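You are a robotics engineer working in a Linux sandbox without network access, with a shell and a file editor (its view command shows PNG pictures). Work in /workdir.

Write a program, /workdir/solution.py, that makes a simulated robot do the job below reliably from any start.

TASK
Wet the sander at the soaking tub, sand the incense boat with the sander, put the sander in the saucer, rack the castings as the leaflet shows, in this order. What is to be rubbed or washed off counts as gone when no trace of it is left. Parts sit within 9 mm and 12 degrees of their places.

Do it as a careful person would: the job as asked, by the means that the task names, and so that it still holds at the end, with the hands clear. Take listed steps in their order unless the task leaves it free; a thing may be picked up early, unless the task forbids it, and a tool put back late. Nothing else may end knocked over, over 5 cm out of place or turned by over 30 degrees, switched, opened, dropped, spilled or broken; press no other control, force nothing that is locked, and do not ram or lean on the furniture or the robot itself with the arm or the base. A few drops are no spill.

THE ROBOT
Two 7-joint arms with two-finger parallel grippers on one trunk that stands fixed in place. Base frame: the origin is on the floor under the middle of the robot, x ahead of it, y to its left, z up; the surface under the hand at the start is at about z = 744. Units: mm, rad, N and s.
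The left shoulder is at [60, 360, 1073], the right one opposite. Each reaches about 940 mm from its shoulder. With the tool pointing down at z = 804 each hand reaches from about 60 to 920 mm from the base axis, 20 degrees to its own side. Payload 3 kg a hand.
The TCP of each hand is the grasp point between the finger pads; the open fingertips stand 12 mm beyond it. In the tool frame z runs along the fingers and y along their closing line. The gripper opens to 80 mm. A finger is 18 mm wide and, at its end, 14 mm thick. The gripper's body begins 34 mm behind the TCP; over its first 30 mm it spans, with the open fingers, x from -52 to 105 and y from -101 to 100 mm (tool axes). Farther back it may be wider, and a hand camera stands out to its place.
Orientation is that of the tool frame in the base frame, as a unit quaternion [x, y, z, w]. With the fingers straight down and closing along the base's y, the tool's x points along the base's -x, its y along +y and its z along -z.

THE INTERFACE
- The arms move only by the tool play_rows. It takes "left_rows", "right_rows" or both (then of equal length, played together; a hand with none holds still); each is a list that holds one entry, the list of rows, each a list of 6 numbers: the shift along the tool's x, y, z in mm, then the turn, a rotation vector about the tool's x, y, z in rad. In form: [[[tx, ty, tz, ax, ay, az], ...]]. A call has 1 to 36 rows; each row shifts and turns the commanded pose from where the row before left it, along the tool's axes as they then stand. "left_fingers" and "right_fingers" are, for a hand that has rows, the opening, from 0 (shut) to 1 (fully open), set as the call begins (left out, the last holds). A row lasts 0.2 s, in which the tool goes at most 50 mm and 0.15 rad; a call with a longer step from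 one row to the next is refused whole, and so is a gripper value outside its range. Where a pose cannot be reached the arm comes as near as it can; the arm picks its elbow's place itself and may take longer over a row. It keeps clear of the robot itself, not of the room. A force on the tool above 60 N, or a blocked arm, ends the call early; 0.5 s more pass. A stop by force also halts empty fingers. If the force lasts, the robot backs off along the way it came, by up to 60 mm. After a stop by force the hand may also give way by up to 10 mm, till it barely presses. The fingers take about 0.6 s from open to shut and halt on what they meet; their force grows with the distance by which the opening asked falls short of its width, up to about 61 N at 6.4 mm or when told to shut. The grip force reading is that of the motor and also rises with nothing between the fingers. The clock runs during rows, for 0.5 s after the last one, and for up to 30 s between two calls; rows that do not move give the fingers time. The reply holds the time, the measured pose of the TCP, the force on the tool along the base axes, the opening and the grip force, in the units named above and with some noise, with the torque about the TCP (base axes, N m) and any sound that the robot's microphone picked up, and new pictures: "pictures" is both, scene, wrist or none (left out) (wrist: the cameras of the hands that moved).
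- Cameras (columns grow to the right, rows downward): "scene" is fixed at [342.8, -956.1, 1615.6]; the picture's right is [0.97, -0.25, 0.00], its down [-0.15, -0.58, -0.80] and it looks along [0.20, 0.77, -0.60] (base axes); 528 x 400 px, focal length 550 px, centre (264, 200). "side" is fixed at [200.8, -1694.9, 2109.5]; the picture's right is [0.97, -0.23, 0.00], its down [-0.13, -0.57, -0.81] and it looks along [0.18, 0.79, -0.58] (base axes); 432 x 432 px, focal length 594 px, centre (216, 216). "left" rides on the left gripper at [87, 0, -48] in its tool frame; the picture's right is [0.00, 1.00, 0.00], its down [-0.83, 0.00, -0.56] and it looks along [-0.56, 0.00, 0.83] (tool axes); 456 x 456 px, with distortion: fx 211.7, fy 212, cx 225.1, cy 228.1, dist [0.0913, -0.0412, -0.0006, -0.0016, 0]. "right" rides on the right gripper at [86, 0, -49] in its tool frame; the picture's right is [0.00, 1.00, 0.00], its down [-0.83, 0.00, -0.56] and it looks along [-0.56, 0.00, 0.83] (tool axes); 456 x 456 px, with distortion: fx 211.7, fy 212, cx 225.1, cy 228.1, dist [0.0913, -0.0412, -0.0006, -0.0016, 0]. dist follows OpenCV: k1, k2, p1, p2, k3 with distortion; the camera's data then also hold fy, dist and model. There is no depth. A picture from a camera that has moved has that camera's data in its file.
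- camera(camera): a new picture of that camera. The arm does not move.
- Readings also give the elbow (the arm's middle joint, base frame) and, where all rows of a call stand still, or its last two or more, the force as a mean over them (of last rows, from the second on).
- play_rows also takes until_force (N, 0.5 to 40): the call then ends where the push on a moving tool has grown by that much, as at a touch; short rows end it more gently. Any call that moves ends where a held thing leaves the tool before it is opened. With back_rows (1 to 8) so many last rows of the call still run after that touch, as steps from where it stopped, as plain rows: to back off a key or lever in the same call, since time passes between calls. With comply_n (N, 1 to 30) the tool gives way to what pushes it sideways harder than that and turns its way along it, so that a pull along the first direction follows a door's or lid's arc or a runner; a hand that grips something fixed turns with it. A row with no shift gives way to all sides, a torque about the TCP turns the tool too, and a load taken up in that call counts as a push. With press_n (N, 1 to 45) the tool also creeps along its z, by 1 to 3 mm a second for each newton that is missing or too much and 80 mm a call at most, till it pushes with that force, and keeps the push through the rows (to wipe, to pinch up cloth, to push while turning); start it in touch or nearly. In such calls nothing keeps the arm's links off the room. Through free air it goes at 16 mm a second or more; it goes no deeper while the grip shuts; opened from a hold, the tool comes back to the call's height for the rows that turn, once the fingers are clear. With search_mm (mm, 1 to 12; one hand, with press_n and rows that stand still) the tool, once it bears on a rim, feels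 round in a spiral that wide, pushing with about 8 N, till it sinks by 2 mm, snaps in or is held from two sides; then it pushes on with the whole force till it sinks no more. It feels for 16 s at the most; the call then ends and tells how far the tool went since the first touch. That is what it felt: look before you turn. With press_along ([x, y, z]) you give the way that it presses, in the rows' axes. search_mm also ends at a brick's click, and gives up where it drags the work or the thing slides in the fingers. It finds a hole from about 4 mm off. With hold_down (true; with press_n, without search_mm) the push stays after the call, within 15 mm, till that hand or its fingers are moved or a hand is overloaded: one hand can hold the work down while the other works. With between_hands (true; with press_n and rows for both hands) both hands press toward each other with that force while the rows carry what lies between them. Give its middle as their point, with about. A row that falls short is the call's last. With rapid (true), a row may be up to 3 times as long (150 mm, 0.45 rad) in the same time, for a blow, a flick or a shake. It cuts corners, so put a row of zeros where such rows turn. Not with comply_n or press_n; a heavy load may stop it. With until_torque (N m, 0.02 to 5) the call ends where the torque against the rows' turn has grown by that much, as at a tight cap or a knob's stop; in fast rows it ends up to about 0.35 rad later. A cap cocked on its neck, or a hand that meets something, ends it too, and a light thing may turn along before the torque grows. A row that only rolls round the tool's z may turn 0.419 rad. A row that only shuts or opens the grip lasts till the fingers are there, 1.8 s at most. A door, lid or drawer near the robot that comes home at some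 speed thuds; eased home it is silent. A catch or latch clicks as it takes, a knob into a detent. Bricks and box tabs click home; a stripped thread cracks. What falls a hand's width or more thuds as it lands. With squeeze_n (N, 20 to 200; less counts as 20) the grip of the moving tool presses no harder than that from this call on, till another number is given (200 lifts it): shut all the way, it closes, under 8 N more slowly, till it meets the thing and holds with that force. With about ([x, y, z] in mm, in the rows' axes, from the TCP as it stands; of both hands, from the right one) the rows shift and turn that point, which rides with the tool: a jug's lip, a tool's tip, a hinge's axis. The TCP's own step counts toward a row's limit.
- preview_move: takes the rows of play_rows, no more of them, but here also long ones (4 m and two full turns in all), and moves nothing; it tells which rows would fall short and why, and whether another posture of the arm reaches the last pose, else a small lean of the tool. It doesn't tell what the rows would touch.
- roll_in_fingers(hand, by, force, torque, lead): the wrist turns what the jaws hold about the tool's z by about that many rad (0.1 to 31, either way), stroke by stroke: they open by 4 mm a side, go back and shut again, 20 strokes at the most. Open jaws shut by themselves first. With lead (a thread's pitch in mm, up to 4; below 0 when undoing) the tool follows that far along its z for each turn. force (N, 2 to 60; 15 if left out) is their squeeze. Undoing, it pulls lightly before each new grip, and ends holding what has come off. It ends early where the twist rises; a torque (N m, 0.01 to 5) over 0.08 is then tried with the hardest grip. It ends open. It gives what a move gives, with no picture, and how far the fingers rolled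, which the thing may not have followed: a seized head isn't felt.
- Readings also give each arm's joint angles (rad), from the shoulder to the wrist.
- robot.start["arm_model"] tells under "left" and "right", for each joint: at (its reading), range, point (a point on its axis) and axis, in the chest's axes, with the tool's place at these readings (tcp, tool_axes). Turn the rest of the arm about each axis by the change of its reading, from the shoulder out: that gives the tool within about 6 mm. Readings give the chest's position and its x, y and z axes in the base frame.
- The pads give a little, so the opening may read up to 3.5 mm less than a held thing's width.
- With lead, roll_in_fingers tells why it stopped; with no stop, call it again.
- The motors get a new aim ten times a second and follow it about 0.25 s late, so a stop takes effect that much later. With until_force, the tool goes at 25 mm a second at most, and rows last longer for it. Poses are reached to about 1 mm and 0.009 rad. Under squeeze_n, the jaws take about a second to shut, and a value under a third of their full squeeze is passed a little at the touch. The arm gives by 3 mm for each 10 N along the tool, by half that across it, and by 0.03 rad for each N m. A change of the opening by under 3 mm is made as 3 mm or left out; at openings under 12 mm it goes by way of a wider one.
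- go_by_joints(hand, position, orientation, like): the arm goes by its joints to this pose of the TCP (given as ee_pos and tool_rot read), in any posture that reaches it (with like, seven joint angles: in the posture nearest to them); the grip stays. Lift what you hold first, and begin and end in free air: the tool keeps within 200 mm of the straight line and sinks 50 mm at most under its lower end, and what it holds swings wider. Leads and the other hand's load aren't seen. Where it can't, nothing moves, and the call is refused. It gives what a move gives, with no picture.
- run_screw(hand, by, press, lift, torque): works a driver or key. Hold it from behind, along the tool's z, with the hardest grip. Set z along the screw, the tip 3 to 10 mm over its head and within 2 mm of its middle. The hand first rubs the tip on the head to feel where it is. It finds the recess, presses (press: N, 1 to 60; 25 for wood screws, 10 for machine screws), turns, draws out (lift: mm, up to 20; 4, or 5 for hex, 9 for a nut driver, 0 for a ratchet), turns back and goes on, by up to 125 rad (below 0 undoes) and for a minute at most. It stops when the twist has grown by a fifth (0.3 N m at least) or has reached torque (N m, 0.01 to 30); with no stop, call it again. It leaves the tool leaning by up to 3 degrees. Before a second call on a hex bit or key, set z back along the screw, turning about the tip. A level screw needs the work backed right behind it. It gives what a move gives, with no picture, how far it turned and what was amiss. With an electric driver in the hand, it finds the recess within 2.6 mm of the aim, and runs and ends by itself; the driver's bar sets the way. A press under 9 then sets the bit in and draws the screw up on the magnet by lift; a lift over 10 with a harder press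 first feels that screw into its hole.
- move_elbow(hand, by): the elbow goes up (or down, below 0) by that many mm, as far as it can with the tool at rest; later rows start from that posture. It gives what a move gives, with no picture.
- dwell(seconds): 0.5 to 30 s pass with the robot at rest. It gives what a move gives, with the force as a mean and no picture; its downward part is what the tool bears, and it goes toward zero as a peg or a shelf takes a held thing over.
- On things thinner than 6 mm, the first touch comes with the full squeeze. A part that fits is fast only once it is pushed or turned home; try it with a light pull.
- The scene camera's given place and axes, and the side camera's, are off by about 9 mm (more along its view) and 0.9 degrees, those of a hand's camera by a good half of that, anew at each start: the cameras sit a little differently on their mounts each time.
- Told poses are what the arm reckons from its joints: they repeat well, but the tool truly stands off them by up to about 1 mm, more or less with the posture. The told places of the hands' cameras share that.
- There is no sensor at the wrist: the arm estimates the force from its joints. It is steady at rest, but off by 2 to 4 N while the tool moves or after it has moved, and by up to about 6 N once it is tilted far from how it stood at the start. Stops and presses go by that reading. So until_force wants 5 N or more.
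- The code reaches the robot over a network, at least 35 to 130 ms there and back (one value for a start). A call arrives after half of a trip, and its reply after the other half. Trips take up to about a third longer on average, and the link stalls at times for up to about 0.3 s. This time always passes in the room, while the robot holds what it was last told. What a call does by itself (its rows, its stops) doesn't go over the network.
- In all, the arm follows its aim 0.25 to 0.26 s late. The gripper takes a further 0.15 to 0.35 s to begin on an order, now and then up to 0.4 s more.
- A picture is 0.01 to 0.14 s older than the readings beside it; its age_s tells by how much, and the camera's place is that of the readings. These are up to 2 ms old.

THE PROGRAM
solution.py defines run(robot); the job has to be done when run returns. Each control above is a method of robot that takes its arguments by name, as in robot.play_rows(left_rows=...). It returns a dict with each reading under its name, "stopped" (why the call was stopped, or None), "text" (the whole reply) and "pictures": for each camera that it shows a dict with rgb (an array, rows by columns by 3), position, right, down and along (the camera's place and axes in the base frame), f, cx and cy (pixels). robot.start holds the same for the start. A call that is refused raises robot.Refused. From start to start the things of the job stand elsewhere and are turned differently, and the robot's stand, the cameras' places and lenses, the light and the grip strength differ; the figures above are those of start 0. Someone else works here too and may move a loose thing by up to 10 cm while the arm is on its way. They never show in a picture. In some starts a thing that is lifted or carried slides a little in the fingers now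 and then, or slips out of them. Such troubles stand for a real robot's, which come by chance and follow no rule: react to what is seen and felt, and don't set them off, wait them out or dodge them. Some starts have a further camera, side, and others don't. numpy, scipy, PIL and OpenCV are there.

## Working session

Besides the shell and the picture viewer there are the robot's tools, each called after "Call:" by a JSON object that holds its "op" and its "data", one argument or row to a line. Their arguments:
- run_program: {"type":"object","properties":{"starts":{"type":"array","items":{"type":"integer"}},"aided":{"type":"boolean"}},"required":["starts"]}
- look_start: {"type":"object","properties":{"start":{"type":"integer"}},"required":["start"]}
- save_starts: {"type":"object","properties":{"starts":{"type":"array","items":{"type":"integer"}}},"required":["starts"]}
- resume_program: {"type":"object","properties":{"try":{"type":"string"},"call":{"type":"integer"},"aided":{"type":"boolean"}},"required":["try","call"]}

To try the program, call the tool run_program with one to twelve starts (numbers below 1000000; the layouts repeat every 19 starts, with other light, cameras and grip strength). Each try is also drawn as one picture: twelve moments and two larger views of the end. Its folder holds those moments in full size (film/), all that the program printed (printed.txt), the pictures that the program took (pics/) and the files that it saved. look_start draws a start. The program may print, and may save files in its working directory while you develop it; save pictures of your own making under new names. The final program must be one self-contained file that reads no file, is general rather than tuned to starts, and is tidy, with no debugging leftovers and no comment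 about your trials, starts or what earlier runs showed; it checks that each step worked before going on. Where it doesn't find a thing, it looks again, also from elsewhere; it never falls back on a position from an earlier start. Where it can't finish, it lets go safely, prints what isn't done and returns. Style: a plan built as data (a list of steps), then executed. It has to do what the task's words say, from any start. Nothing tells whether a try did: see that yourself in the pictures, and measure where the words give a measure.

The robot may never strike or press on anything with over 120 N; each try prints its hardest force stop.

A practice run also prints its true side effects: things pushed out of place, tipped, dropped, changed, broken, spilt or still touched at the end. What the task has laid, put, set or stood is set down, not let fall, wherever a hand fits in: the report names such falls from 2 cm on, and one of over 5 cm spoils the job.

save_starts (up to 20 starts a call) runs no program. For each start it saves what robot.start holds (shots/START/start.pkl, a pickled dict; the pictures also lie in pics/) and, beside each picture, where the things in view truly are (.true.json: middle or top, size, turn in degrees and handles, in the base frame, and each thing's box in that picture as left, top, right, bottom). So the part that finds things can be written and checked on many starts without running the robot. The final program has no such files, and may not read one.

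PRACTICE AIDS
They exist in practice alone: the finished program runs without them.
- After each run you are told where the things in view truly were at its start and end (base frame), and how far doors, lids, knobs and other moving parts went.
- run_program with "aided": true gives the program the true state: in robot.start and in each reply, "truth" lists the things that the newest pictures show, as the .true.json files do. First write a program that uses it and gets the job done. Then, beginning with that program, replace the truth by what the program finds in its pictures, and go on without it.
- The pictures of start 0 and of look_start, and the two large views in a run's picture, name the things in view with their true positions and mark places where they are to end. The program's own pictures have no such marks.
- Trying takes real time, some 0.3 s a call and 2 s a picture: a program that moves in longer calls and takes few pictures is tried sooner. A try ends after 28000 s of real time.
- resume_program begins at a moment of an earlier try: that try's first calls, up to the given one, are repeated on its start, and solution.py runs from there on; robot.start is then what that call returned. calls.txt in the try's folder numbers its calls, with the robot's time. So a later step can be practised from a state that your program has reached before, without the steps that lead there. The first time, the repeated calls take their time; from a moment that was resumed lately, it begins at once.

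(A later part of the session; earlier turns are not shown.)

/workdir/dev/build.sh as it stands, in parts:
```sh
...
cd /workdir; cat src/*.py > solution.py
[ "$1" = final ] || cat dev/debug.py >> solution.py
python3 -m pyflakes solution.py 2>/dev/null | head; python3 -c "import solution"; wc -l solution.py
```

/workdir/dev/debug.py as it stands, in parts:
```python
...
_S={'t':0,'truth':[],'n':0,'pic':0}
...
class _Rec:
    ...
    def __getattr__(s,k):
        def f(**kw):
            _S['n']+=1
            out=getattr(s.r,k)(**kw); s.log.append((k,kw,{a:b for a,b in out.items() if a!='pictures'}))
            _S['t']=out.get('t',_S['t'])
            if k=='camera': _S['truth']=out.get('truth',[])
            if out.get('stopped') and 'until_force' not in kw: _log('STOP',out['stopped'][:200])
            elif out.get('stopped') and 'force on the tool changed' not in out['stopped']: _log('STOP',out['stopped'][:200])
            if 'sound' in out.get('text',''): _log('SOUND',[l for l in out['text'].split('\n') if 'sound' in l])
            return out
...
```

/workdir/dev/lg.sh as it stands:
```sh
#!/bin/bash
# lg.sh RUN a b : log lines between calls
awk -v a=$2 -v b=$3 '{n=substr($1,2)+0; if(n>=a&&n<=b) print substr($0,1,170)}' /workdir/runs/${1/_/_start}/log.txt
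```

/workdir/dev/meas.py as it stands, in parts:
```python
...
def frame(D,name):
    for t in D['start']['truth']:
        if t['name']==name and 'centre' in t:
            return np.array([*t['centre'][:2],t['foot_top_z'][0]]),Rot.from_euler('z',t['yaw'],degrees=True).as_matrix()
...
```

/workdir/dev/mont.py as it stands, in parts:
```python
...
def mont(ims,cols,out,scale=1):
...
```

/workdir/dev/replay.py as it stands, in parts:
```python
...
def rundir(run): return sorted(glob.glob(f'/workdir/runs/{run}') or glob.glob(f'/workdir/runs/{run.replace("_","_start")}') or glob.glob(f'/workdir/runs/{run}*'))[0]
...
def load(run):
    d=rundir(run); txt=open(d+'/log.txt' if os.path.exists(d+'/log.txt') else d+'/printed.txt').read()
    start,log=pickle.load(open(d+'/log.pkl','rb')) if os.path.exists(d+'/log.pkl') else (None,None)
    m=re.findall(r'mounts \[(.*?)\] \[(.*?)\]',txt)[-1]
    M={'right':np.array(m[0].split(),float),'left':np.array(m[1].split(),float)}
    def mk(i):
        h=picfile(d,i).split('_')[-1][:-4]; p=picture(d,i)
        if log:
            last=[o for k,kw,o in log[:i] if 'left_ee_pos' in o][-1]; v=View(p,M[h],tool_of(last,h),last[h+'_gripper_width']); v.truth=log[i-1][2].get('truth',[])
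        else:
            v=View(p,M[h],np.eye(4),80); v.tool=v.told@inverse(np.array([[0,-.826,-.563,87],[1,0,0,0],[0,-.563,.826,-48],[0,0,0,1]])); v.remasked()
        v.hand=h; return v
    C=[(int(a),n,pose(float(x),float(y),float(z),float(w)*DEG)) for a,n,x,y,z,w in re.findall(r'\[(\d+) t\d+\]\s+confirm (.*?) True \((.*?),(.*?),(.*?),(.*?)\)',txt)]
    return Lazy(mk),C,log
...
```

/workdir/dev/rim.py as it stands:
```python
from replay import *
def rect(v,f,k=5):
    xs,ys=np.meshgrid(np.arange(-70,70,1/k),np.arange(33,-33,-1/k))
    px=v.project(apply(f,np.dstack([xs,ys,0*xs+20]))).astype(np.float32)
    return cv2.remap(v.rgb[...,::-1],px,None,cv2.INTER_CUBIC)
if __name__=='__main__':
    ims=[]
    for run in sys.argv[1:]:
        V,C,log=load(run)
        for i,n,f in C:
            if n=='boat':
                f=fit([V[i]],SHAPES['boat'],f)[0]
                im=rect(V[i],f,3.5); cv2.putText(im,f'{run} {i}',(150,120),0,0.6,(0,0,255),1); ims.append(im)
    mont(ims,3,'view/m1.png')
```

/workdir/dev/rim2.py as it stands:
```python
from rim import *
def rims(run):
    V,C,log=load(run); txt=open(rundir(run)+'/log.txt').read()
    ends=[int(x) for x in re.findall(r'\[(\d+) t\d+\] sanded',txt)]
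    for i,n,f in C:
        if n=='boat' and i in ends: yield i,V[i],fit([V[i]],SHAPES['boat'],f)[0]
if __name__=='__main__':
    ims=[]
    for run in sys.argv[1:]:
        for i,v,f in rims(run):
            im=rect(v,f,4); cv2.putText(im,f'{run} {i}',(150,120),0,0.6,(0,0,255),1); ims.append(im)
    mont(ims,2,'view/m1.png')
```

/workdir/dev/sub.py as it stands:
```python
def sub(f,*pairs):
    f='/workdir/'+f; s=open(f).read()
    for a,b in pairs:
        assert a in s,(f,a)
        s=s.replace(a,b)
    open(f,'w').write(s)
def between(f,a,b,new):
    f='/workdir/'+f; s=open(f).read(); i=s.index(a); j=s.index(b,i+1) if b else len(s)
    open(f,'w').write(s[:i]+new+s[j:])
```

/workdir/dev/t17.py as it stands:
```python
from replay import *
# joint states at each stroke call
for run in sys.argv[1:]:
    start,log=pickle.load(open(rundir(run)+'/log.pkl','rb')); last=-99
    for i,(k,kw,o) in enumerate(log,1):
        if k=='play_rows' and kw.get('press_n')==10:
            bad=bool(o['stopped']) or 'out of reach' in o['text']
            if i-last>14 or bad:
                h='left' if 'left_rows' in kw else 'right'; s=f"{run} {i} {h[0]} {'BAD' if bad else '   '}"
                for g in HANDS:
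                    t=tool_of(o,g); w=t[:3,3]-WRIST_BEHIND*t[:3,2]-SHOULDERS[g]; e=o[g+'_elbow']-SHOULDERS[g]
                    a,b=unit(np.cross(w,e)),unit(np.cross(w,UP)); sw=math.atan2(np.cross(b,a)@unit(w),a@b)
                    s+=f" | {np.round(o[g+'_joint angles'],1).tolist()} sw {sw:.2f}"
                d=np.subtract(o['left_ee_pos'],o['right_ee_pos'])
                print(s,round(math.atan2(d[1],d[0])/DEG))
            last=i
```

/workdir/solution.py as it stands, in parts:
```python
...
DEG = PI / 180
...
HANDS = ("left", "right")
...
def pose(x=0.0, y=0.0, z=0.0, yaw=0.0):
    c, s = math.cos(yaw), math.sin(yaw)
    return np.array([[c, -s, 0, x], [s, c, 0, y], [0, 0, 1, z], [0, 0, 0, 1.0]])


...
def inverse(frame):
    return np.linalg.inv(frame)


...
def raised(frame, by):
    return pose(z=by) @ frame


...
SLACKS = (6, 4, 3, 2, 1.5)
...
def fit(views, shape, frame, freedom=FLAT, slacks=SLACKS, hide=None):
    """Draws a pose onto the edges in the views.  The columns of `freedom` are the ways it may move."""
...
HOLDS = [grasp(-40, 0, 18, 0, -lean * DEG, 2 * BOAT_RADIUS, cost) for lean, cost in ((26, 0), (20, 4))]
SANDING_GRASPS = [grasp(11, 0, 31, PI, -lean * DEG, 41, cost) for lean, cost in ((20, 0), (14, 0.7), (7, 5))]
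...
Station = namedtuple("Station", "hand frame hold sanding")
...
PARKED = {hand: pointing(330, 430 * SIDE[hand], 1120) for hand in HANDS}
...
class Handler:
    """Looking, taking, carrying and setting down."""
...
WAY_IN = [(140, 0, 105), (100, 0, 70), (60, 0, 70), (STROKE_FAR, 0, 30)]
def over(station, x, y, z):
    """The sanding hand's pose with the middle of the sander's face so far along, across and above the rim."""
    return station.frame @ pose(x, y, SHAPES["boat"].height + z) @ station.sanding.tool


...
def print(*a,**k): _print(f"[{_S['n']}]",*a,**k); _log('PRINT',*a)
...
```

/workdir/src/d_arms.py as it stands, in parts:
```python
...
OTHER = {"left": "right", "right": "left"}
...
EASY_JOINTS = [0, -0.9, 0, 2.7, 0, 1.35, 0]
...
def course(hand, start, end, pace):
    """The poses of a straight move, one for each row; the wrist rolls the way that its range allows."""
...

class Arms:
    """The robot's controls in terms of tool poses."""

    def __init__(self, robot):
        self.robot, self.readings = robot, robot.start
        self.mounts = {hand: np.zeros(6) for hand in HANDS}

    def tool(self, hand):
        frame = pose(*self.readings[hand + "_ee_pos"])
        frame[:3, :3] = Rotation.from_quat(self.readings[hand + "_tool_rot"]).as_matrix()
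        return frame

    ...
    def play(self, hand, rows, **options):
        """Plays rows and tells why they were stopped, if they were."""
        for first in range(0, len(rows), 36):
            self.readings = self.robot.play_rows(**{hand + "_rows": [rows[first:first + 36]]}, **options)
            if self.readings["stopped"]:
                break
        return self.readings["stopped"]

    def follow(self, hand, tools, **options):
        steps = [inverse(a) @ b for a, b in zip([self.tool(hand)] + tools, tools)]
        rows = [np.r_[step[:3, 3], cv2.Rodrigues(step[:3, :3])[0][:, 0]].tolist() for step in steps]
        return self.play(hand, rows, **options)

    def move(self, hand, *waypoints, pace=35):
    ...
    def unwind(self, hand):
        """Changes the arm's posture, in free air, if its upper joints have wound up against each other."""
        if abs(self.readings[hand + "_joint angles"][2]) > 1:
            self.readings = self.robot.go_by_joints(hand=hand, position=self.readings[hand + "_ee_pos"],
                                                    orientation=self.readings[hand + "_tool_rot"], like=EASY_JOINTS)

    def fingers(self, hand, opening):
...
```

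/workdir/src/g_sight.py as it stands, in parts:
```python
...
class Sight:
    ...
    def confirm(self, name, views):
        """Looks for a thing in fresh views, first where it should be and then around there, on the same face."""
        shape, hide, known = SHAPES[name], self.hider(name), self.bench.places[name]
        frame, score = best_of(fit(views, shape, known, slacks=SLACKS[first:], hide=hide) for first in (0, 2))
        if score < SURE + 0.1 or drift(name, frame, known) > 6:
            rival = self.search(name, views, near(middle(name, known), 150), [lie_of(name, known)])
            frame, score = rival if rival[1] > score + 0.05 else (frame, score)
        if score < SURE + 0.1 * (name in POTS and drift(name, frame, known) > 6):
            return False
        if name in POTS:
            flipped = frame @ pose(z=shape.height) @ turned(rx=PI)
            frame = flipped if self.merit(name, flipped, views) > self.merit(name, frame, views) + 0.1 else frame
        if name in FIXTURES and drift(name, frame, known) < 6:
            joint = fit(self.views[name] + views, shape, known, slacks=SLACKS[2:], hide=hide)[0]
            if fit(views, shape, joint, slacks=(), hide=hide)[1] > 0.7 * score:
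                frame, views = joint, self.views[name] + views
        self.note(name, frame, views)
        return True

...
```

```bash
cd /workdir; export OMP_NUM_THREADS=1 OPENBLAS_NUM_THREADS=1; dev/lg.sh 034_31 54 72 | cut -c1-150; python3 dev/replay.py 034_31 58 63 | cut -c1-200; dev/lg.sh 034_37 48 66 | cut -c1-150; dev/lg.sh 034_39 50 68 | cut -c1-150; cat > dev/rim3.py <<'E'
from rim2 import *
ims=[]
for run in sys.argv[1:]:
    txt=open(rundir(run)+'/log.txt').read(); bad=[int(x) for x in re.findall(r'\[(\d+) t\d+\] smooth False',txt)]
    R=list(rims(run))
    for i,v,f in R:
        if i in bad or i==R[-1][0]:
            im=rect(v,f,3); cv2.putText(im,f'{run} {i}'+' NOT SMOOTH'*(i in bad),(60,95),0,0.5,(0,0,255),1); ims.append(im)
mont(ims,3,'view/m1.png')
E
python3 dev/rim3.py 034_{30,31,32,33,34,35,36,37,38,39,40,46} && echo OK
```

```text
[56 t168]   confirm boat True (687.9,136.7,743.8,-135) 0.91 
[56 t168] take left sander w41 z-9 l14
[58 t174]   confirm sander True (565.4,58.0,743.8,154) 0.93 
[62 t183] PRINT wet the sander at the soaking tub: the left hand did not close on the sander as it should
[69 t194] take left sander w41 z-9 l14
[72 t202]     search sander (540.6,135.6,743.8,150) 0.88
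[72 t202]   confirm sander True (540.6,135.6,743.8,150) 0.88 
[72 t202]   took False 80.2
[72 t202] take left sander w41 z-9 l14
58 camera {'camera': 'left'}
59 l 6 {} 175.6 [555.4, 62.8, 854.1] [1.8, 0.9, 2.3] 79.4   
60 l 4 {'fingers': 0.7} 177.3 [555.4, 62.8, 854.1] [1.9, 1.0, 2.4] 55.5   
61 l 16 {'l_force': 6} 181.1 [555.5, 63.0, 774.9] [0.3, 1.0, 1.3] 55.5   
62 l 4 {'fingers': 0.0} 183.3 [555.5, 63.0, 774.9] [0.4, 1.0, 1.3] 0.0   
63 r 3 {} 184.5 [331.3, -430.2, 1120.8] [-1.6, -3.1, 0.8] 80.2   
[49 t152]   confirm boat True (606.2,-309.7,733.8,150) 0.86 
[49 t152] take right sander w41 z-9 l14
[51 t156]   confirm sander True (509.9,-229.6,733.8,40) 0.79 
[55 t165] PRINT wet the sander at the soaking tub: the right hand did not close on the sander as it should
[62 t176] take right sander w41 z-9 l14
[64 t178]     search sander (519.0,-153.4,733.8,42) 0.8
[64 t178]   confirm sander True (519.0,-153.4,733.8,42) 0.8 
[64 t178]   took False 80.0
[64 t178] take right sander w41 z-9 l14
[66 t180]   confirm sander True (518.6,-153.1,733.8,41) 0.62 
[51 t168]   confirm boat True (638.3,-101.1,744.8,-105) 0.9 
[51 t168] take right sander w41 z-9 l14
[53 t171]   confirm sander True (492.5,-40.4,744.8,56) 0.89 
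[57 t181] PRINT wet the sander at the soaking tub: the right hand did not close on the sander as it should
[64 t192] take right sander w41 z-9 l14
[66 t194]     search sander (450.2,25.9,744.8,55) 0.84
[66 t194]   confirm sander True (450.2,25.9,744.8,55) 0.84 
[66 t194]   took False 79.8
[66 t194] take right sander w41 z-9 l14
[68 t197]   confirm sander True (450.6,25.7,744.8,55) 0.79 Traceback (most recent call last):
  File "/workdir/dev/rim3.py", line 5, in <module>
    R=list(rims(run))
  File "/workdir/dev/rim2.py", line 6, in rims
    if n=='boat' and i in ends: yield i,V[i],fit([V[i]],SHAPES['boat'],f)[0]
                                        ~^^^
  File "/workdir/dev/replay.py", line 13, in __missing__
    def __missing__(s,i): s[i]=s.mk(i); return s[i]
                               ~~~~^^^
  File "/workdir/dev/replay.py", line 20, in mk
    h=picfile(d,i).split('_')[-1][:-4]; p=picture(d,i)
      ~~~~~~~^^^^^
  File "/workdir/dev/replay.py", line 8, in picfile
    return [f for f in sorted(glob.glob(d+'/pics/*.png'),key=lambda f:int(f.split('/')[-1].split('_')[0])) if '/000_' not in f][ns.index(i)]
                                                                                                                                ~~~~~~~~^^^
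ValueError: 320 is not in list
```

```bash
cd /workdir; export OMP_NUM_THREADS=1 OPENBLAS_NUM_THREADS=1; python3 - <<'E'
import sys,re; sys.path.insert(0,'dev')
from sub import *
sub('dev/debug.py',("""            _S['n']+=1
            out=getattr(s.r,k)(**kw); ""","""            out=getattr(s.r,k)(**kw); _S['n']+=1; """))
f='runs/034_start36/log.txt'; out=[]; k=0
for l in open(f):
    k+='found no way' in l
    out.append(re.sub(r'^\[(\d+)',lambda m:f'[{int(m.group(1))-k}',l))
open(f,'w').write(''.join(out))
E
python3 dev/rim3.py 034_{30,31,32,33,34,35,36,37,38,39,40,46} && echo OK
```

```text
OK
```

View /workdir/view/m1.png

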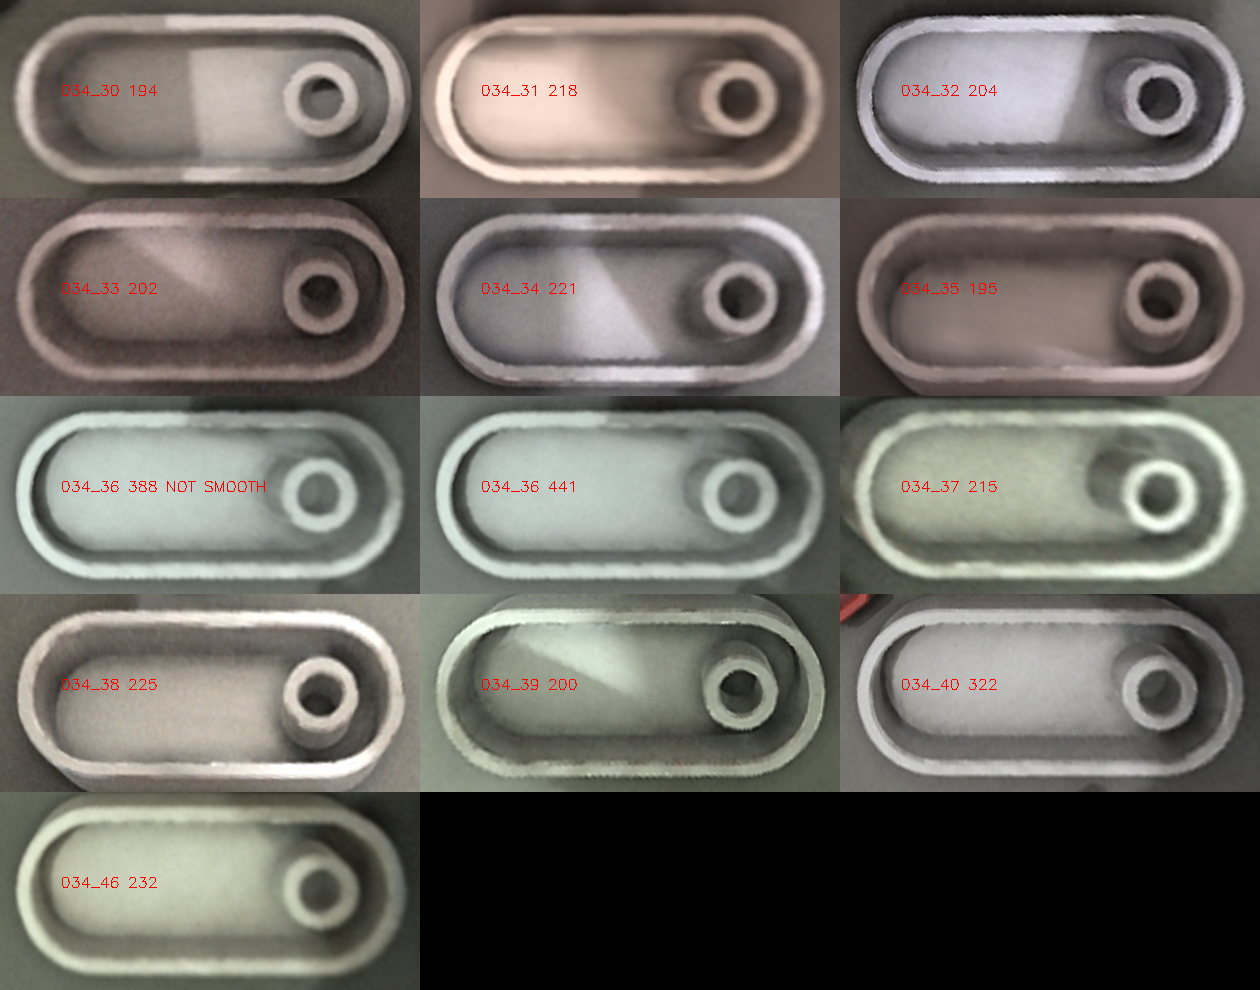

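```bash
cd /workdir; export OMP_NUM_THREADS=1 OPENBLAS_NUM_THREADS=1; python3 - <<'E'
import sys,re; sys.path.insert(0,'dev')
from sub import *
sub('src/d_arms.py',
('''class Arms:
''','''def rows_through(tools):
    steps = [inverse(a) @ b for a, b in zip(tools, tools[1:])]
    return [np.r_[step[:3, 3], cv2.Rodrigues(step[:3, :3])[0][:, 0]].tolist() for step in steps]


class Arms:
'''),
('''        steps = [inverse(a) @ b for a, b in zip([self.tool(hand)] + tools, tools)]
        rows = [np.r_[step[:3, 3], cv2.Rodrigues(step[:3, :3])[0][:, 0]].tolist() for step in steps]
        return self.play(hand, rows, **options)
''','''        return self.play(hand, rows_through([self.tool(hand)] + tools), **options)

    def could_follow(self, moves):
        """Whether the robot reckons that it can make these (hand, pose) moves, one after the other."""
        tools = {hand: [self.tool(hand)] for hand in HANDS}
        for hand, end in moves:
            stages = course(hand, tools[hand][-1], end, 100)[::-8][::-1]
            tools[hand] += stages
            tools[OTHER[hand]] += tools[OTHER[hand]][-1:] * len(stages)
        reply = self.robot.preview_move(**{hand + "_rows": [rows_through(tools[hand])] for hand in HANDS})
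        return "fall short" not in reply["text"]
'''),
('''            self.readings = self.robot.go_by_joints(hand=hand, position=self.readings[hand + "_ee_pos"],
                                                    orientation=self.readings[hand + "_tool_rot"], like=EASY_JOINTS)
''','''            with contextlib.suppress(self.robot.Refused):
                self.readings = self.robot.go_by_joints(hand=hand, position=self.readings[hand + "_ee_pos"],
                                                        orientation=self.readings[hand + "_tool_rot"], like=EASY_JOINTS)
'''))
sub('src/g_sight.py',
("""            joint = fit(self.views[name] + views, shape, known, slacks=SLACKS[2:], hide=hide)[0]
            if fit(views, shape, joint, slacks=(), hide=hide)[1] > 0.7 * score:
""","""            joint = fit(self.views[name] + views, shape, frame, slacks=SLACKS[2:], hide=hide)[0]
            if fit(views, shape, joint, slacks=(), hide=hide)[1] > 0.7 * score:
"""))
E
cat src/*.py > solution.py; grep -h station runs/034_*/log.txt runs/026_*/log.txt | sed -E 's/.*station (\w+) \((.*)\) .*/("\1",\2),/' | tr -d '\n' > /tmp/st.txt; cat >> solution.py <<E

def run(robot):
    H=Handler(robot); a=H.arms
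    for hand,x,y,z,w in [$(cat /tmp/st.txt)]:
        s=''
        for sd in SANDING_GRASPS[1::-1]:
          st=Station(hand,pose(x,y,z,w*DEG),HOLDS[0],sd); hold=st.frame@st.hold.tool
          for m in (21,15,9,3):
            moves=[(hand,PARKED[hand]),(OTHER[hand],raised(hold,100)),(OTHER[hand],hold)]+[(hand,over(st,*p)) for p in WAY_IN+[(m,12,0),(m,-12,0)]]
            s+='.' if a.could_follow(moves) else 'x'
          s+=' '
        print(hand,round(x),round(y),w,s)
    print(a.robot.dwell(seconds=.5)['t'])
E
python3 dev/t17.py 034_{30,31,32,33,34,35,37,38,39,40,46} | sed -E 's/\[[^]]*\]//g' | paste - - 
```

```text
034_30 93 r     |  sw -0.13 |  sw -0.23 141	034_30 166 r     |  sw -0.18 |  sw -0.07 142
034_31 101 l     |  sw 0.02 |  sw 0.13 51	034_31 190 l     |  sw -0.21 |  sw 0.14 51
034_32 101 r     |  sw -0.18 |  sw -0.11 156	034_32 175 r     |  sw -0.23 |  sw -0.02 158
034_33 81 r     |  sw 0.06 |  sw 0.36 97	034_33 172 r     |  sw 0.10 |  sw 0.41 98
034_34 112 r     |  sw -0.21 |  sw -0.21 112	034_34 193 r     |  sw -0.16 |  sw -0.15 112
034_35 94 r     |  sw -0.01 |  sw 0.07 68	034_35 167 r     |  sw -0.05 |  sw 0.03 67
034_37 95 r     |  sw -0.36 |  sw -0.25 156	034_37 187 r     |  sw -0.14 |  sw 0.02 160
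034_38 99 r     |  sw 0.12 |  sw -0.03 69	034_38 196 r     |  sw 0.22 |  sw -0.09 67
034_39 96 r     |  sw 0.10 |  sw 0.24 83	034_39 171 r     |  sw -0.08 |  sw 0.20 84
034_40 204 l     |  sw -0.32 |  sw -0.16 95	034_40 292 l     |  sw -0.30 |  sw -0.16 96
034_46 90 l     |  sw -0.29 |  sw -0.28 81	034_46 202 l     |  sw -0.26 |  sw -0.33 81
```

Call:
{"op": "run_program", "data": {
  "starts": [2],
  "aided": true
}}

```text
start 2: the program ran to its end; ended at 33 s after 257 calls; force stops 0; side effects: none; picture: runs/035_start2/film.png
truly, at the start (base frame, mm): sander middle [552.0, 19.0, 766.0], turned 152.0 degrees; soaking tub middle [626.0, 256.0, 787.0], turned 100.0 degrees; incense boat middle [762.0, 40.0, 756.0], turned -122.0 degrees; saucer top [561.0, -114.0, 749.0], turned -97.0 degrees; peg drainer middle [760.0, -237.0, 782.0], turned -88.0 degrees; taper pot middle [695.0, 215.0, 784.0], turned 100.0 degrees; taper pot middle [666.0, 325.0, 784.0], turned 100.0 degrees; cube pot middle [557.0, 297.0, 772.0], turned 100.0 degrees; six-sided pot middle [585.0, 187.0, 777.0], turned 100.0 degrees; saucer middle [561.0, -114.0, 754.0], turned 83.0 degrees; liner flask middle [776.0, -487.0, 800.0], turned -80.0 degrees; soap pump middle [871.0, -512.0, 808.0], turned -80.0 degrees; soap holder middle [682.0, -564.0, 758.0], turned -80.0 degrees
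truly, at the end (base frame, mm): sander middle [552.0, 19.0, 766.0], turned 152.0 degrees; soaking tub middle [626.0, 256.0, 787.0], turned 100.0 degrees; incense boat middle [762.0, 40.0, 756.0], turned -122.0 degrees; saucer top [561.0, -114.0, 749.0], turned -97.0 degrees; peg drainer middle [760.0, -237.0, 782.0], turned -88.0 degrees; taper pot middle [695.0, 215.0, 784.0], turned 100.0 degrees; taper pot middle [666.0, 325.0, 784.0], turned 100.0 degrees; cube pot middle [557.0, 297.0, 772.0], turned 100.0 degrees; six-sided pot middle [585.0, 187.0, 777.0], turned 100.0 degrees; saucer middle [561.0, -114.0, 754.0], turned 83.0 degrees; liner flask middle [776.0, -487.0, 800.0], turned -80.0 degrees; soap pump middle [871.0, -512.0, 808.0], turned -80.0 degrees; soap holder middle [682.0, -564.0, 758.0], turned -80.0 degrees
right 671 -120 -45 .... .... 
left 687 138 45 .... .... 
right 570 -216 -30 .... .... 
right 676 -43 -90 .... .... 
right 614 -110 -75 .... .... 
right 620 -107 -120 .... .... 
left 629 -85 60 .... .... 
left 579 -85 45 .... .... 
left 679 -35 45 .... xxxx 
right 606 -310 -30 .... .... 
right 580 -4 -120 ...x .... 
right 639 -101 -105 .... .... 
left 624 0 90 .... .... 
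left 636 -141 75 ...x .... 
right 597 -111 -120 .... .... 
right 557 -111 -120 .... .... 
right 657 -91 -105 .... .... 
right 607 -131 -75 .... .... 
left 625 0 90 .... .... 
left 725 -30 60 .... .... 
left 685 -40 60 .... .... 
left 535 20 75 .... .... 
left 695 10 105 .... .... 
left 719 -61 90 .... .... 
right 497 -270 -135 .... .... 
right 646 28 -150 .xxx .... 
right 630 12 -135 ..xx .... 
right 510 -180 -75 .... .... 
left 637 -141 75 ...x .... 
left 617 -151 150 .xxx .... 
right 595 -262 -60 .... .... 
right 585 -70 -135 .... .... 
32.8
```

```bash
cd /workdir && cat dev/build.sh && wc -l src/* && cat src/a_head.py src/b_shapes.py
```

```text
#!/bin/bash
cd /workdir; cat src/*.py > solution.py
[ "$1" = final ] || cat dev/debug.py >> solution.py
python3 -m pyflakes solution.py 2>/dev/null | head; python3 -c "import solution"; wc -l solution.py
   84 src/a_head.py
  134 src/b_shapes.py
  306 src/c_vision.py
  168 src/d_arms.py
   95 src/e_grasps.py
  229 src/f_bench.py
  231 src/g_sight.py
  508 src/h_job.py
 1755 total
"""Wet-sand the incense boat, put the sander away and rack the castings.

The hand cameras are calibrated on the spot and every thing is located by fitting its outline
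to their pictures.  Grasps and paths are chosen against a height map of what was found.
Lengths are in mm, angles in rad; a pose is a 4 x 4 matrix in the base frame.
"""
import contextlib
import copy
import functools
import itertools
import math
from collections import namedtuple

import cv2
import numpy as np
from scipy.ndimage import gaussian_filter1d
from scipy.optimize import least_squares
from scipy.spatial import ConvexHull
from scipy.spatial.transform import Rotation

PI = math.pi
DEG = PI / 180
UP = np.array([0.0, 0.0, 1.0])
HANDS = ("left", "right")


class Setback(Exception):
    """Something did not go as planned; the step looks again and starts over."""


# ---------------------------------------------------------------- poses

def pose(x=0.0, y=0.0, z=0.0, yaw=0.0):
    c, s = math.cos(yaw), math.sin(yaw)
    return np.array([[c, -s, 0, x], [s, c, 0, y], [0, 0, 1, z], [0, 0, 0, 1.0]])


def turned(rx=0.0, ry=0.0, rz=0.0):
    out = np.eye(4)
    out[:3, :3] = cv2.Rodrigues(np.array([rx, ry, rz], float))[0]
    return out


def inverse(frame):
    return np.linalg.inv(frame)


def apply(frame, points):
    return points @ np.swapaxes(frame[..., :3, :3], -1, -2) + frame[..., None, :3, 3]


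def raised(frame, by):
    return pose(z=by) @ frame


def nudged(frame, step):
    """The pose shifted by step[:3] and turned about its own origin by step[3:]."""
    out = turned(*step[3:]) @ frame
    out[:3, 3] = frame[:3, 3] + step[:3]
    return out


def yaw_of(frame):
    return math.atan2(frame[1, 0] - frame[0, 1], frame[0, 0] + frame[1, 1])


def tilt_of(frame):
    return math.acos(np.clip(frame[2, 2], -1, 1))


def wrap(angle, period=2 * PI):
    return (angle + period / 2) % period - period / 2


def unit(vectors):
    return vectors / (np.linalg.norm(vectors, axis=-1, keepdims=True) + 1e-12)


def apart(a, b):
    """Distance and angle between two poses."""
    angle = math.acos(np.clip(((a[:3, :3] * b[:3, :3]).sum() - 1) / 2, -1, 1))
    return float(np.linalg.norm(a[:3, 3] - b[:3, 3])), angle


# ---------------------------------------------------------------- shapes

# How the inside of an outline differs from its outside: lighter, redder, yellower.
LIGHT, DARK, ANY = (1.0, 0.0, 0.0), (-1.0, 0.0, 0.0), (0.0, 0.0, 0.0)
RED, YELLOW, BLUE, SLATE = (0.0, 0.6, 0.15), (0.0, 0.15, 0.45), (0.0, -0.25, -0.3), (-0.3, -1.2, -0.6)

Solid = namedtuple("Solid", "points planes cue")
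Loop = namedtuple("Loop", "points normal cue")
Shape = namedtuple("Shape", "solids loops symmetry height")


def disc(radius, z, x=0.0, y=0.0, sides=24, stretch=1.0):
    a = PI / 2 + np.arange(sides) * 2 * PI / sides
    return np.c_[x + radius * np.cos(a), y + stretch * radius * np.sin(a), np.full(sides, z)]


def oblong(length, width, z, cut=0.0, x=0.0, y=0.0):
    a, b = length / 2, width / 2
    half = [(a, b - cut), (a - cut, b), (cut - a, b), (-a, b - cut)] if cut else [(a, b), (-a, b)]
    return np.array([(x + s * u, y + s * v, z) for s in (1, -1) for u, v in half])


def stadium(reach, radius, z):
    a = np.linspace(-PI / 2, PI / 2, 11)
    end = np.c_[reach + radius * np.cos(a), radius * np.sin(a), np.full(len(a), z)]
    return np.vstack([end, end * [-1, -1, 1]])


def solid(cue, *outlines):
    """The convex body around some outlines."""
    points = np.vstack(outlines)
    return Solid(points, np.unique(ConvexHull(points).equations.round(3), axis=0), cue)


def loop(cue, points):
    """A flat outline, seen from the side from which it runs anticlockwise."""
    return Loop(points, unit(np.cross(points, np.roll(points, -1, 0)).sum(0)), cue)


def pot(outline, height, symmetry):
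    """A pot that stands mouth down; outline(inset, z) is its cross-section."""
    body = solid(LIGHT, outline(0, 0), outline(0, height - 2), outline(1.5, height))
    loops = [loop(LIGHT, outline(1, height)), loop(LIGHT, outline(0, 0)[::-1]), loop(DARK, outline(6, 0)[::-1])]
    return Shape([body], loops, symmetry, height)


def on_leaflet(points):
    return apply(pose(0, -95, 2) @ turned(rx=62 * DEG) @ pose(0, 148.5), points)


TUB_RADIUS, TUB_FLOOR, WATER = 151, 4, 32
DECK, RIBS, POCKET_FLOOR, SAUCER_FLOOR = 16, 18, 13, 3.5
POCKET = (-45.5, -42)
PEGS = [(-88, 47, 72), (88, 47, 72), (0, 47, 48), (88, -42, 58)]
BOAT_REACH, BOAT_RADIUS = 37, 28

SHAPES = {
    "tub": Shape([solid(BLUE, disc(118, 0, sides=48), disc(TUB_RADIUS, 79, sides=48), disc(151, 81, sides=48))],
                 [loop(ANY, disc(143, 79, sides=48))], 0, 83),
    "saucer": Shape([solid(RED, oblong(116, 76, 0, 12), oblong(116, 76, 16, 12))],
                    [loop(DARK, oblong(107, 67, 16, 9.5))], 2, 16),
    "drainer": Shape(
        [solid(SLATE, oblong(260, 175, 0, 8), oblong(260, 175, DECK, 8))]
        + [solid(YELLOW, disc(13, DECK, x, y, 16), disc(13, top - 13, x, y, 16), disc(6, top, x, y, 16))
           for x, y, top in PEGS],
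        [loop(DARK, oblong(238, 5.5, DECK, y=y)) for y in (28, 66)]
        + [loop(DARK, oblong(5.5, 70, DECK, x=x, y=-42)) for x in (69, 107)]
        + [loop(DARK, oblong(137, 63, DECK, 17, *POCKET))], 1, 72),
    "leaflet": Shape([solid(LIGHT, on_leaflet(oblong(420, 297, 0)), on_leaflet(oblong(420, 297, -2)))],
                     [loop(DARK, on_leaflet(oblong(134, 90, 0, 4, 126, -82)))], 1, 265),
    "sander": Shape(
        [solid(DARK, oblong(69, 41.5, 0, 1), oblong(69, 41.5, 9, 1), oblong(66.5, 39.5, 37, 2), oblong(64, 35, 40, 2))],
        [loop(LIGHT, np.array([(-8, -8.5, 40), (-8, 8.7, 40), (-11.7, 8.7, 40), (-19.3, -2, 40), (-19.3, -5, 40),
                               (-12, -5, 40), (-12, -8.5, 40)]))]
        + [loop(LIGHT, disc(6.2, 40, x, 0, 12, 1.46)) for x in (0.4, 13.5)], 1, 40),
    "boat": Shape([solid(ANY, stadium(BOAT_REACH, 27.5, 0), stadium(BOAT_REACH, 28.4, 19))],
                  [loop(LIGHT, stadium(BOAT_REACH, 28.4, 19)), loop(DARK, stadium(BOAT_REACH, 22.2, 20)),
                   loop(LIGHT, disc(12.5, 19.5, BOAT_REACH, sides=20)),
                   loop(DARK, disc(6.8, 19.5, BOAT_REACH, sides=14))], 1, 20),
    "taper pot": pot(lambda inset, z: disc(25 - inset, z), 68, 0),
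    "cube pot": pot(lambda inset, z: oblong(48 - 2 * inset, 48 - 2 * inset, z, 3.5), 44, 4),
    "six-sided pot": pot(lambda inset, z: disc((25 - inset) / math.cos(PI / 6), z, sides=6), 54, 6),
}
SHAPES["second taper pot"] = SHAPES["taper pot"]
POTS = ("taper pot", "second taper pot", "cube pot", "six-sided pot")
CARRIED = ("sander", "boat") + POTS
FIXTURES = ("tub", "leaflet", "drainer", "saucer")


def middle(name, frame):
    return frame[:3, 3] + frame[:3, 2] * SHAPES[name].height / 2


def resting(name, *quarter_turns):
    """The pose in which a thing, tipped about x and y, lies on the plane z = 0 with its middle over the origin."""
    frame = turned(*np.multiply(quarter_turns, PI / 2)) @ pose(z=-SHAPES[name].height / 2)
    return raised(frame, -apply(frame, SHAPES[name].solids[0].points)[:, 2].min())


TIPPED = {"sander": [(1, 0), (-1, 0), (2, 0), (0, 1), (0, -1)], **dict.fromkeys(POTS, [(0, 1), (0, 2)])}
RESTS = {name: [pose()] + [resting(name, *way) for way in TIPPED.get(name, [])] for name in SHAPES}
AFLOAT = {"sander": [raised(resting("sander", way, 0), 10) for way in (0.5, 1.5)]}


@functools.lru_cache
def outline_points(name):
    """Points around the foot and the top of a thing."""
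    corners = SHAPES[name].solids[0].points
    return np.vstack([corners, (corners + np.roll(corners, 1, 0)) / 2, corners * [0, 1, 1]])


def block(xs, ys, zs):
    return np.array(list(itertools.product(xs, ys, zs)), float)


def finger_parts(opening):
    """Corner points of the fingers' convex parts, in the tool frame."""
    w = opening / 2
    parts = [block((-9, 9), (w, w + 14.5), (12, -7)),
             np.vstack([block((-9, 9), (w + 4, w + 15), (-7,)), block((-10.5, 10.5), (w + 8, w + 26), (-24,))]),
             block((-10.5, 10.5), (w + 2, w + 26), (-24, -34))]
    return parts + [part * [1, -1, 1] for part in parts]


BACK_BOX_X, BACK_BOX_Z = 53, 47
HAND_PARTS = [
    np.vstack([block((-19, 19), (-96, 96), (-34,)), block((-27, 27), (-104, 104), (-100,))]),
    block((-BACK_BOX_X, -20), (-17, 17), (-BACK_BOX_Z, -83)),
    apply(pose(95, 0, -61) @ turned(ry=-34 * DEG), block((-14, 14), (-14, 14), (14, -14))),
    apply(pose(55, 0, -82) @ turned(ry=-22 * DEG), block((-32, 32), (-6, 6), (6, -6))),
    block((-44, 44), (-90, 90), (-105, -150)),
]
```

```bash
cd /workdir && cat src/d_arms.py
```

```text
# ---------------------------------------------------------------- arms

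SIDE = {"left": 1, "right": -1}
OTHER = {"left": "right", "right": "left"}
SHOULDERS = {hand: np.array([60.0, 360.0 * SIDE[hand], 1073.0]) for hand in HANDS}
ARM_LENGTH, WRIST_BEHIND, WRIST_ASIDE, WRIST_SKIN = 719, 207, 88, 25
ROLL_MIDDLE, ROLL_RANGE = PI / 4, 2.86
EASY_JOINTS = [0, -0.9, 0, 2.7, 0, 1.35, 0]
DOWN = np.diag([-1.0, 1.0, -1.0, 1.0])
STILL = [0.0] * 6
WIDE_OPEN = 80


def pointing(x, y, z, heading=0.0, lean=0.0):
    """A tool pose with the fingers down; the camera looks along `heading` and the hand leans that way."""
    return pose(x, y, z, heading) @ DOWN @ turned(ry=lean)


def bearing(hand, point):
    return math.atan2(point[1] - SHOULDERS[hand][1], point[0] - SHOULDERS[hand][0])


def penalty(margin, least, scale):
    """A cost that grows as a margin shrinks and is endless below the least one."""
    return np.where(margin > least, scale / (np.maximum(margin - least, 0) + scale / 6), np.inf)


def posture(hand, tools):
    """For tool poses: how far the wrist is from the shoulder, and how far it is rolled from its middle."""
    x, y, z = np.einsum("...ij,...i->j...", tools[..., :3, :3], SHOULDERS[hand] - tools[..., :3, 3])
    return (np.hypot(np.hypot(x, y) - WRIST_ASIDE, z + WRIST_BEHIND),
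            np.abs(wrap(np.arctan2(y, x) + SIDE[hand] * ROLL_MIDDLE)))


def wrist_points(hand, tools):
    """For tool poses: points a little above the underside of the wrist and of the forearm's end."""
    axis = tools[..., :3, 2]
    behind = tools[..., :3, 3] - WRIST_BEHIND * axis
    onward = unit(SHOULDERS[hand] - behind)
    hinge = unit(np.cross(axis, onward))
    joint = behind + WRIST_ASIDE * np.cross(hinge, axis)
    return np.stack([behind] + [joint + a * hinge + b * onward for a in (-60, 0, 60) for b in (0, 50, 100)], -2) - 35 * UP


def strain(hand, tools):
    """How near these tool poses are to the limits of the arm's reach and of its wrist's roll."""
    stretch, roll = posture(hand, tools)
    return penalty(ARM_LENGTH - stretch, 8, 20) + penalty(ROLL_RANGE - roll, 0.35, 0.4)


def within_reach(hand, tool):
    """The pose, drawn toward the shoulder if the arm is too short for it."""
    for _ in range(2):
        excess = max(posture(hand, tool)[0] + 6 - ARM_LENGTH, 0)
        tool = pose(*excess * unit(SHOULDERS[hand][:2] - tool[:2, 3])) @ tool
    return tool


def course(hand, start, end, pace):
    """The poses of a straight move, one for each row; the wrist rolls the way that its range allows."""
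    def state(tool):
        middle = bearing(hand, tool[:3, 3]) - SIDE[hand] * ROLL_MIDDLE
        heading = middle + wrap(yaw_of(tool @ DOWN) - middle)
        return np.r_[tool[:3, 3], heading, cv2.Rodrigues((pose(yaw=-heading) @ tool @ DOWN)[:3, :3])[0][:, 0]]

    a, b = state(start), state(end)
    count = math.ceil(max(np.linalg.norm((b - a)[:3]) / pace, np.linalg.norm((b - a)[3:]) / 0.12, 1))
    between = np.linspace(a, b, count + 1)[1:-1]
    return [within_reach(hand, pose(*s[:4]) @ turned(*s[4:]) @ DOWN) for s in between] + [end]


def rows_through(tools):
    steps = [inverse(a) @ b for a, b in zip(tools, tools[1:])]
    return [np.r_[step[:3, 3], cv2.Rodrigues(step[:3, :3])[0][:, 0]].tolist() for step in steps]


class Arms:
    """The robot's controls in terms of tool poses."""

    def __init__(self, robot):
        self.robot, self.readings = robot, robot.start
        self.mounts = {hand: np.zeros(6) for hand in HANDS}

    def tool(self, hand):
        frame = pose(*self.readings[hand + "_ee_pos"])
        frame[:3, :3] = Rotation.from_quat(self.readings[hand + "_tool_rot"]).as_matrix()
        return frame

    def opening(self, hand):
        return self.readings[hand + "_gripper_width"]

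    def play(self, hand, rows, **options):
        """Plays rows and tells why they were stopped, if they were."""
        for first in range(0, len(rows), 36):
            self.readings = self.robot.play_rows(**{hand + "_rows": [rows[first:first + 36]]}, **options)
            if self.readings["stopped"]:
                break
        return self.readings["stopped"]

    def follow(self, hand, tools, **options):
        return self.play(hand, rows_through([self.tool(hand)] + tools), **options)

    def could_follow(self, moves):
        """Whether the robot reckons that it can make these (hand, pose) moves, one after the other."""
        tools = {hand: [self.tool(hand)] for hand in HANDS}
        for hand, end in moves:
            stages = course(hand, tools[hand][-1], end, 100)[::-8][::-1]
            tools[hand] += stages
            tools[OTHER[hand]] += tools[OTHER[hand]][-1:] * len(stages)
        reply = self.robot.preview_move(**{hand + "_rows": [rows_through(tools[hand])] for hand in HANDS})
        return "fall short" not in reply["text"]

    def move(self, hand, *waypoints, pace=35):
        """Goes through free air and comes to rest."""
        tools = []
        for start, end in zip((self.tool(hand),) + waypoints, waypoints):
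            tools += course(hand, start, end, min(pace, 20) if end[2, 3] < start[2, 3] - 5 else pace) + [end]
        stopped = self.follow(hand, tools)
        distance, angle = apart(self.tool(hand), waypoints[-1])
        if stopped or distance > 15 or angle > 0.1:
            raise Setback(f"the {hand} hand fell short: {stopped or 'out of reach'}")

    def feel(self, hand, target, pace=5):
        """Goes slowly and tells whether the hand met something; a true touch comes twice at one place."""
        for _ in range(4):
            before = self.tool(hand)
            stopped = self.follow(hand, course(hand, before, target, pace), until_force=6)
            if stopped and ("left the tool" in stopped or "blocked" in stopped):
                raise Setback(f"the {hand} hand fell short: {stopped}")
            if not stopped or apart(before, self.tool(hand))[0] < 2:
                break
        return bool(stopped)

    def pressing(self, hand, force):
        """The options for rows that press straight down."""
        return {"press_n": force, "press_along": (-UP @ self.tool(hand)[:3, :3]).tolist()}

    def rub(self, hand, stroke, force):
        """Presses down and goes to and fro a few times; tells whether the other arm left room for that."""
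        rows = [np.r_[way * stroke @ self.tool(hand)[:3, :3] / 2, 0, 0, 0].tolist() for way in (1, 1, 0, -1, -1, 0)]
        stopped = self.play(hand, rows * 6, **self.pressing(hand, force))
        if stopped and "other arm" not in stopped:
            raise Setback(f"the strokes were cut short: {stopped}")
        return not stopped and "out of reach" not in self.readings["text"]

    def lift_elbow(self, hand):
        """Brings the elbow back up if it has swung out to one side."""
        tool = self.tool(hand)
        wrist = tool[:3, 3] - WRIST_BEHIND * tool[:3, 2] - SHOULDERS[hand]
        elbow = self.readings[hand + "_elbow"] - SHOULDERS[hand]
        if unit(np.cross(wrist, elbow)) @ unit(np.cross(wrist, UP)) < math.cos(0.3):
            self.readings = self.robot.move_elbow(hand=hand, by=300)

    def unwind(self, hand):
        """Changes the arm's posture, in free air, if its upper joints have wound up against each other."""
        if abs(self.readings[hand + "_joint angles"][2]) > 1:
            with contextlib.suppress(self.robot.Refused):
                self.readings = self.robot.go_by_joints(hand=hand, position=self.readings[hand + "_ee_pos"],
                                                        orientation=self.readings[hand + "_tool_rot"], like=EASY_JOINTS)

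    def fingers(self, hand, opening):
        self.play(hand, [STILL] * 4, **{hand + "_fingers": min(opening / WIDE_OPEN, 1.0)})

    def view(self, hand):
        picture = self.robot.camera(camera=hand)["pictures"][hand]
        return View(picture, self.mounts[hand], self.tool(hand), self.opening(hand))
```

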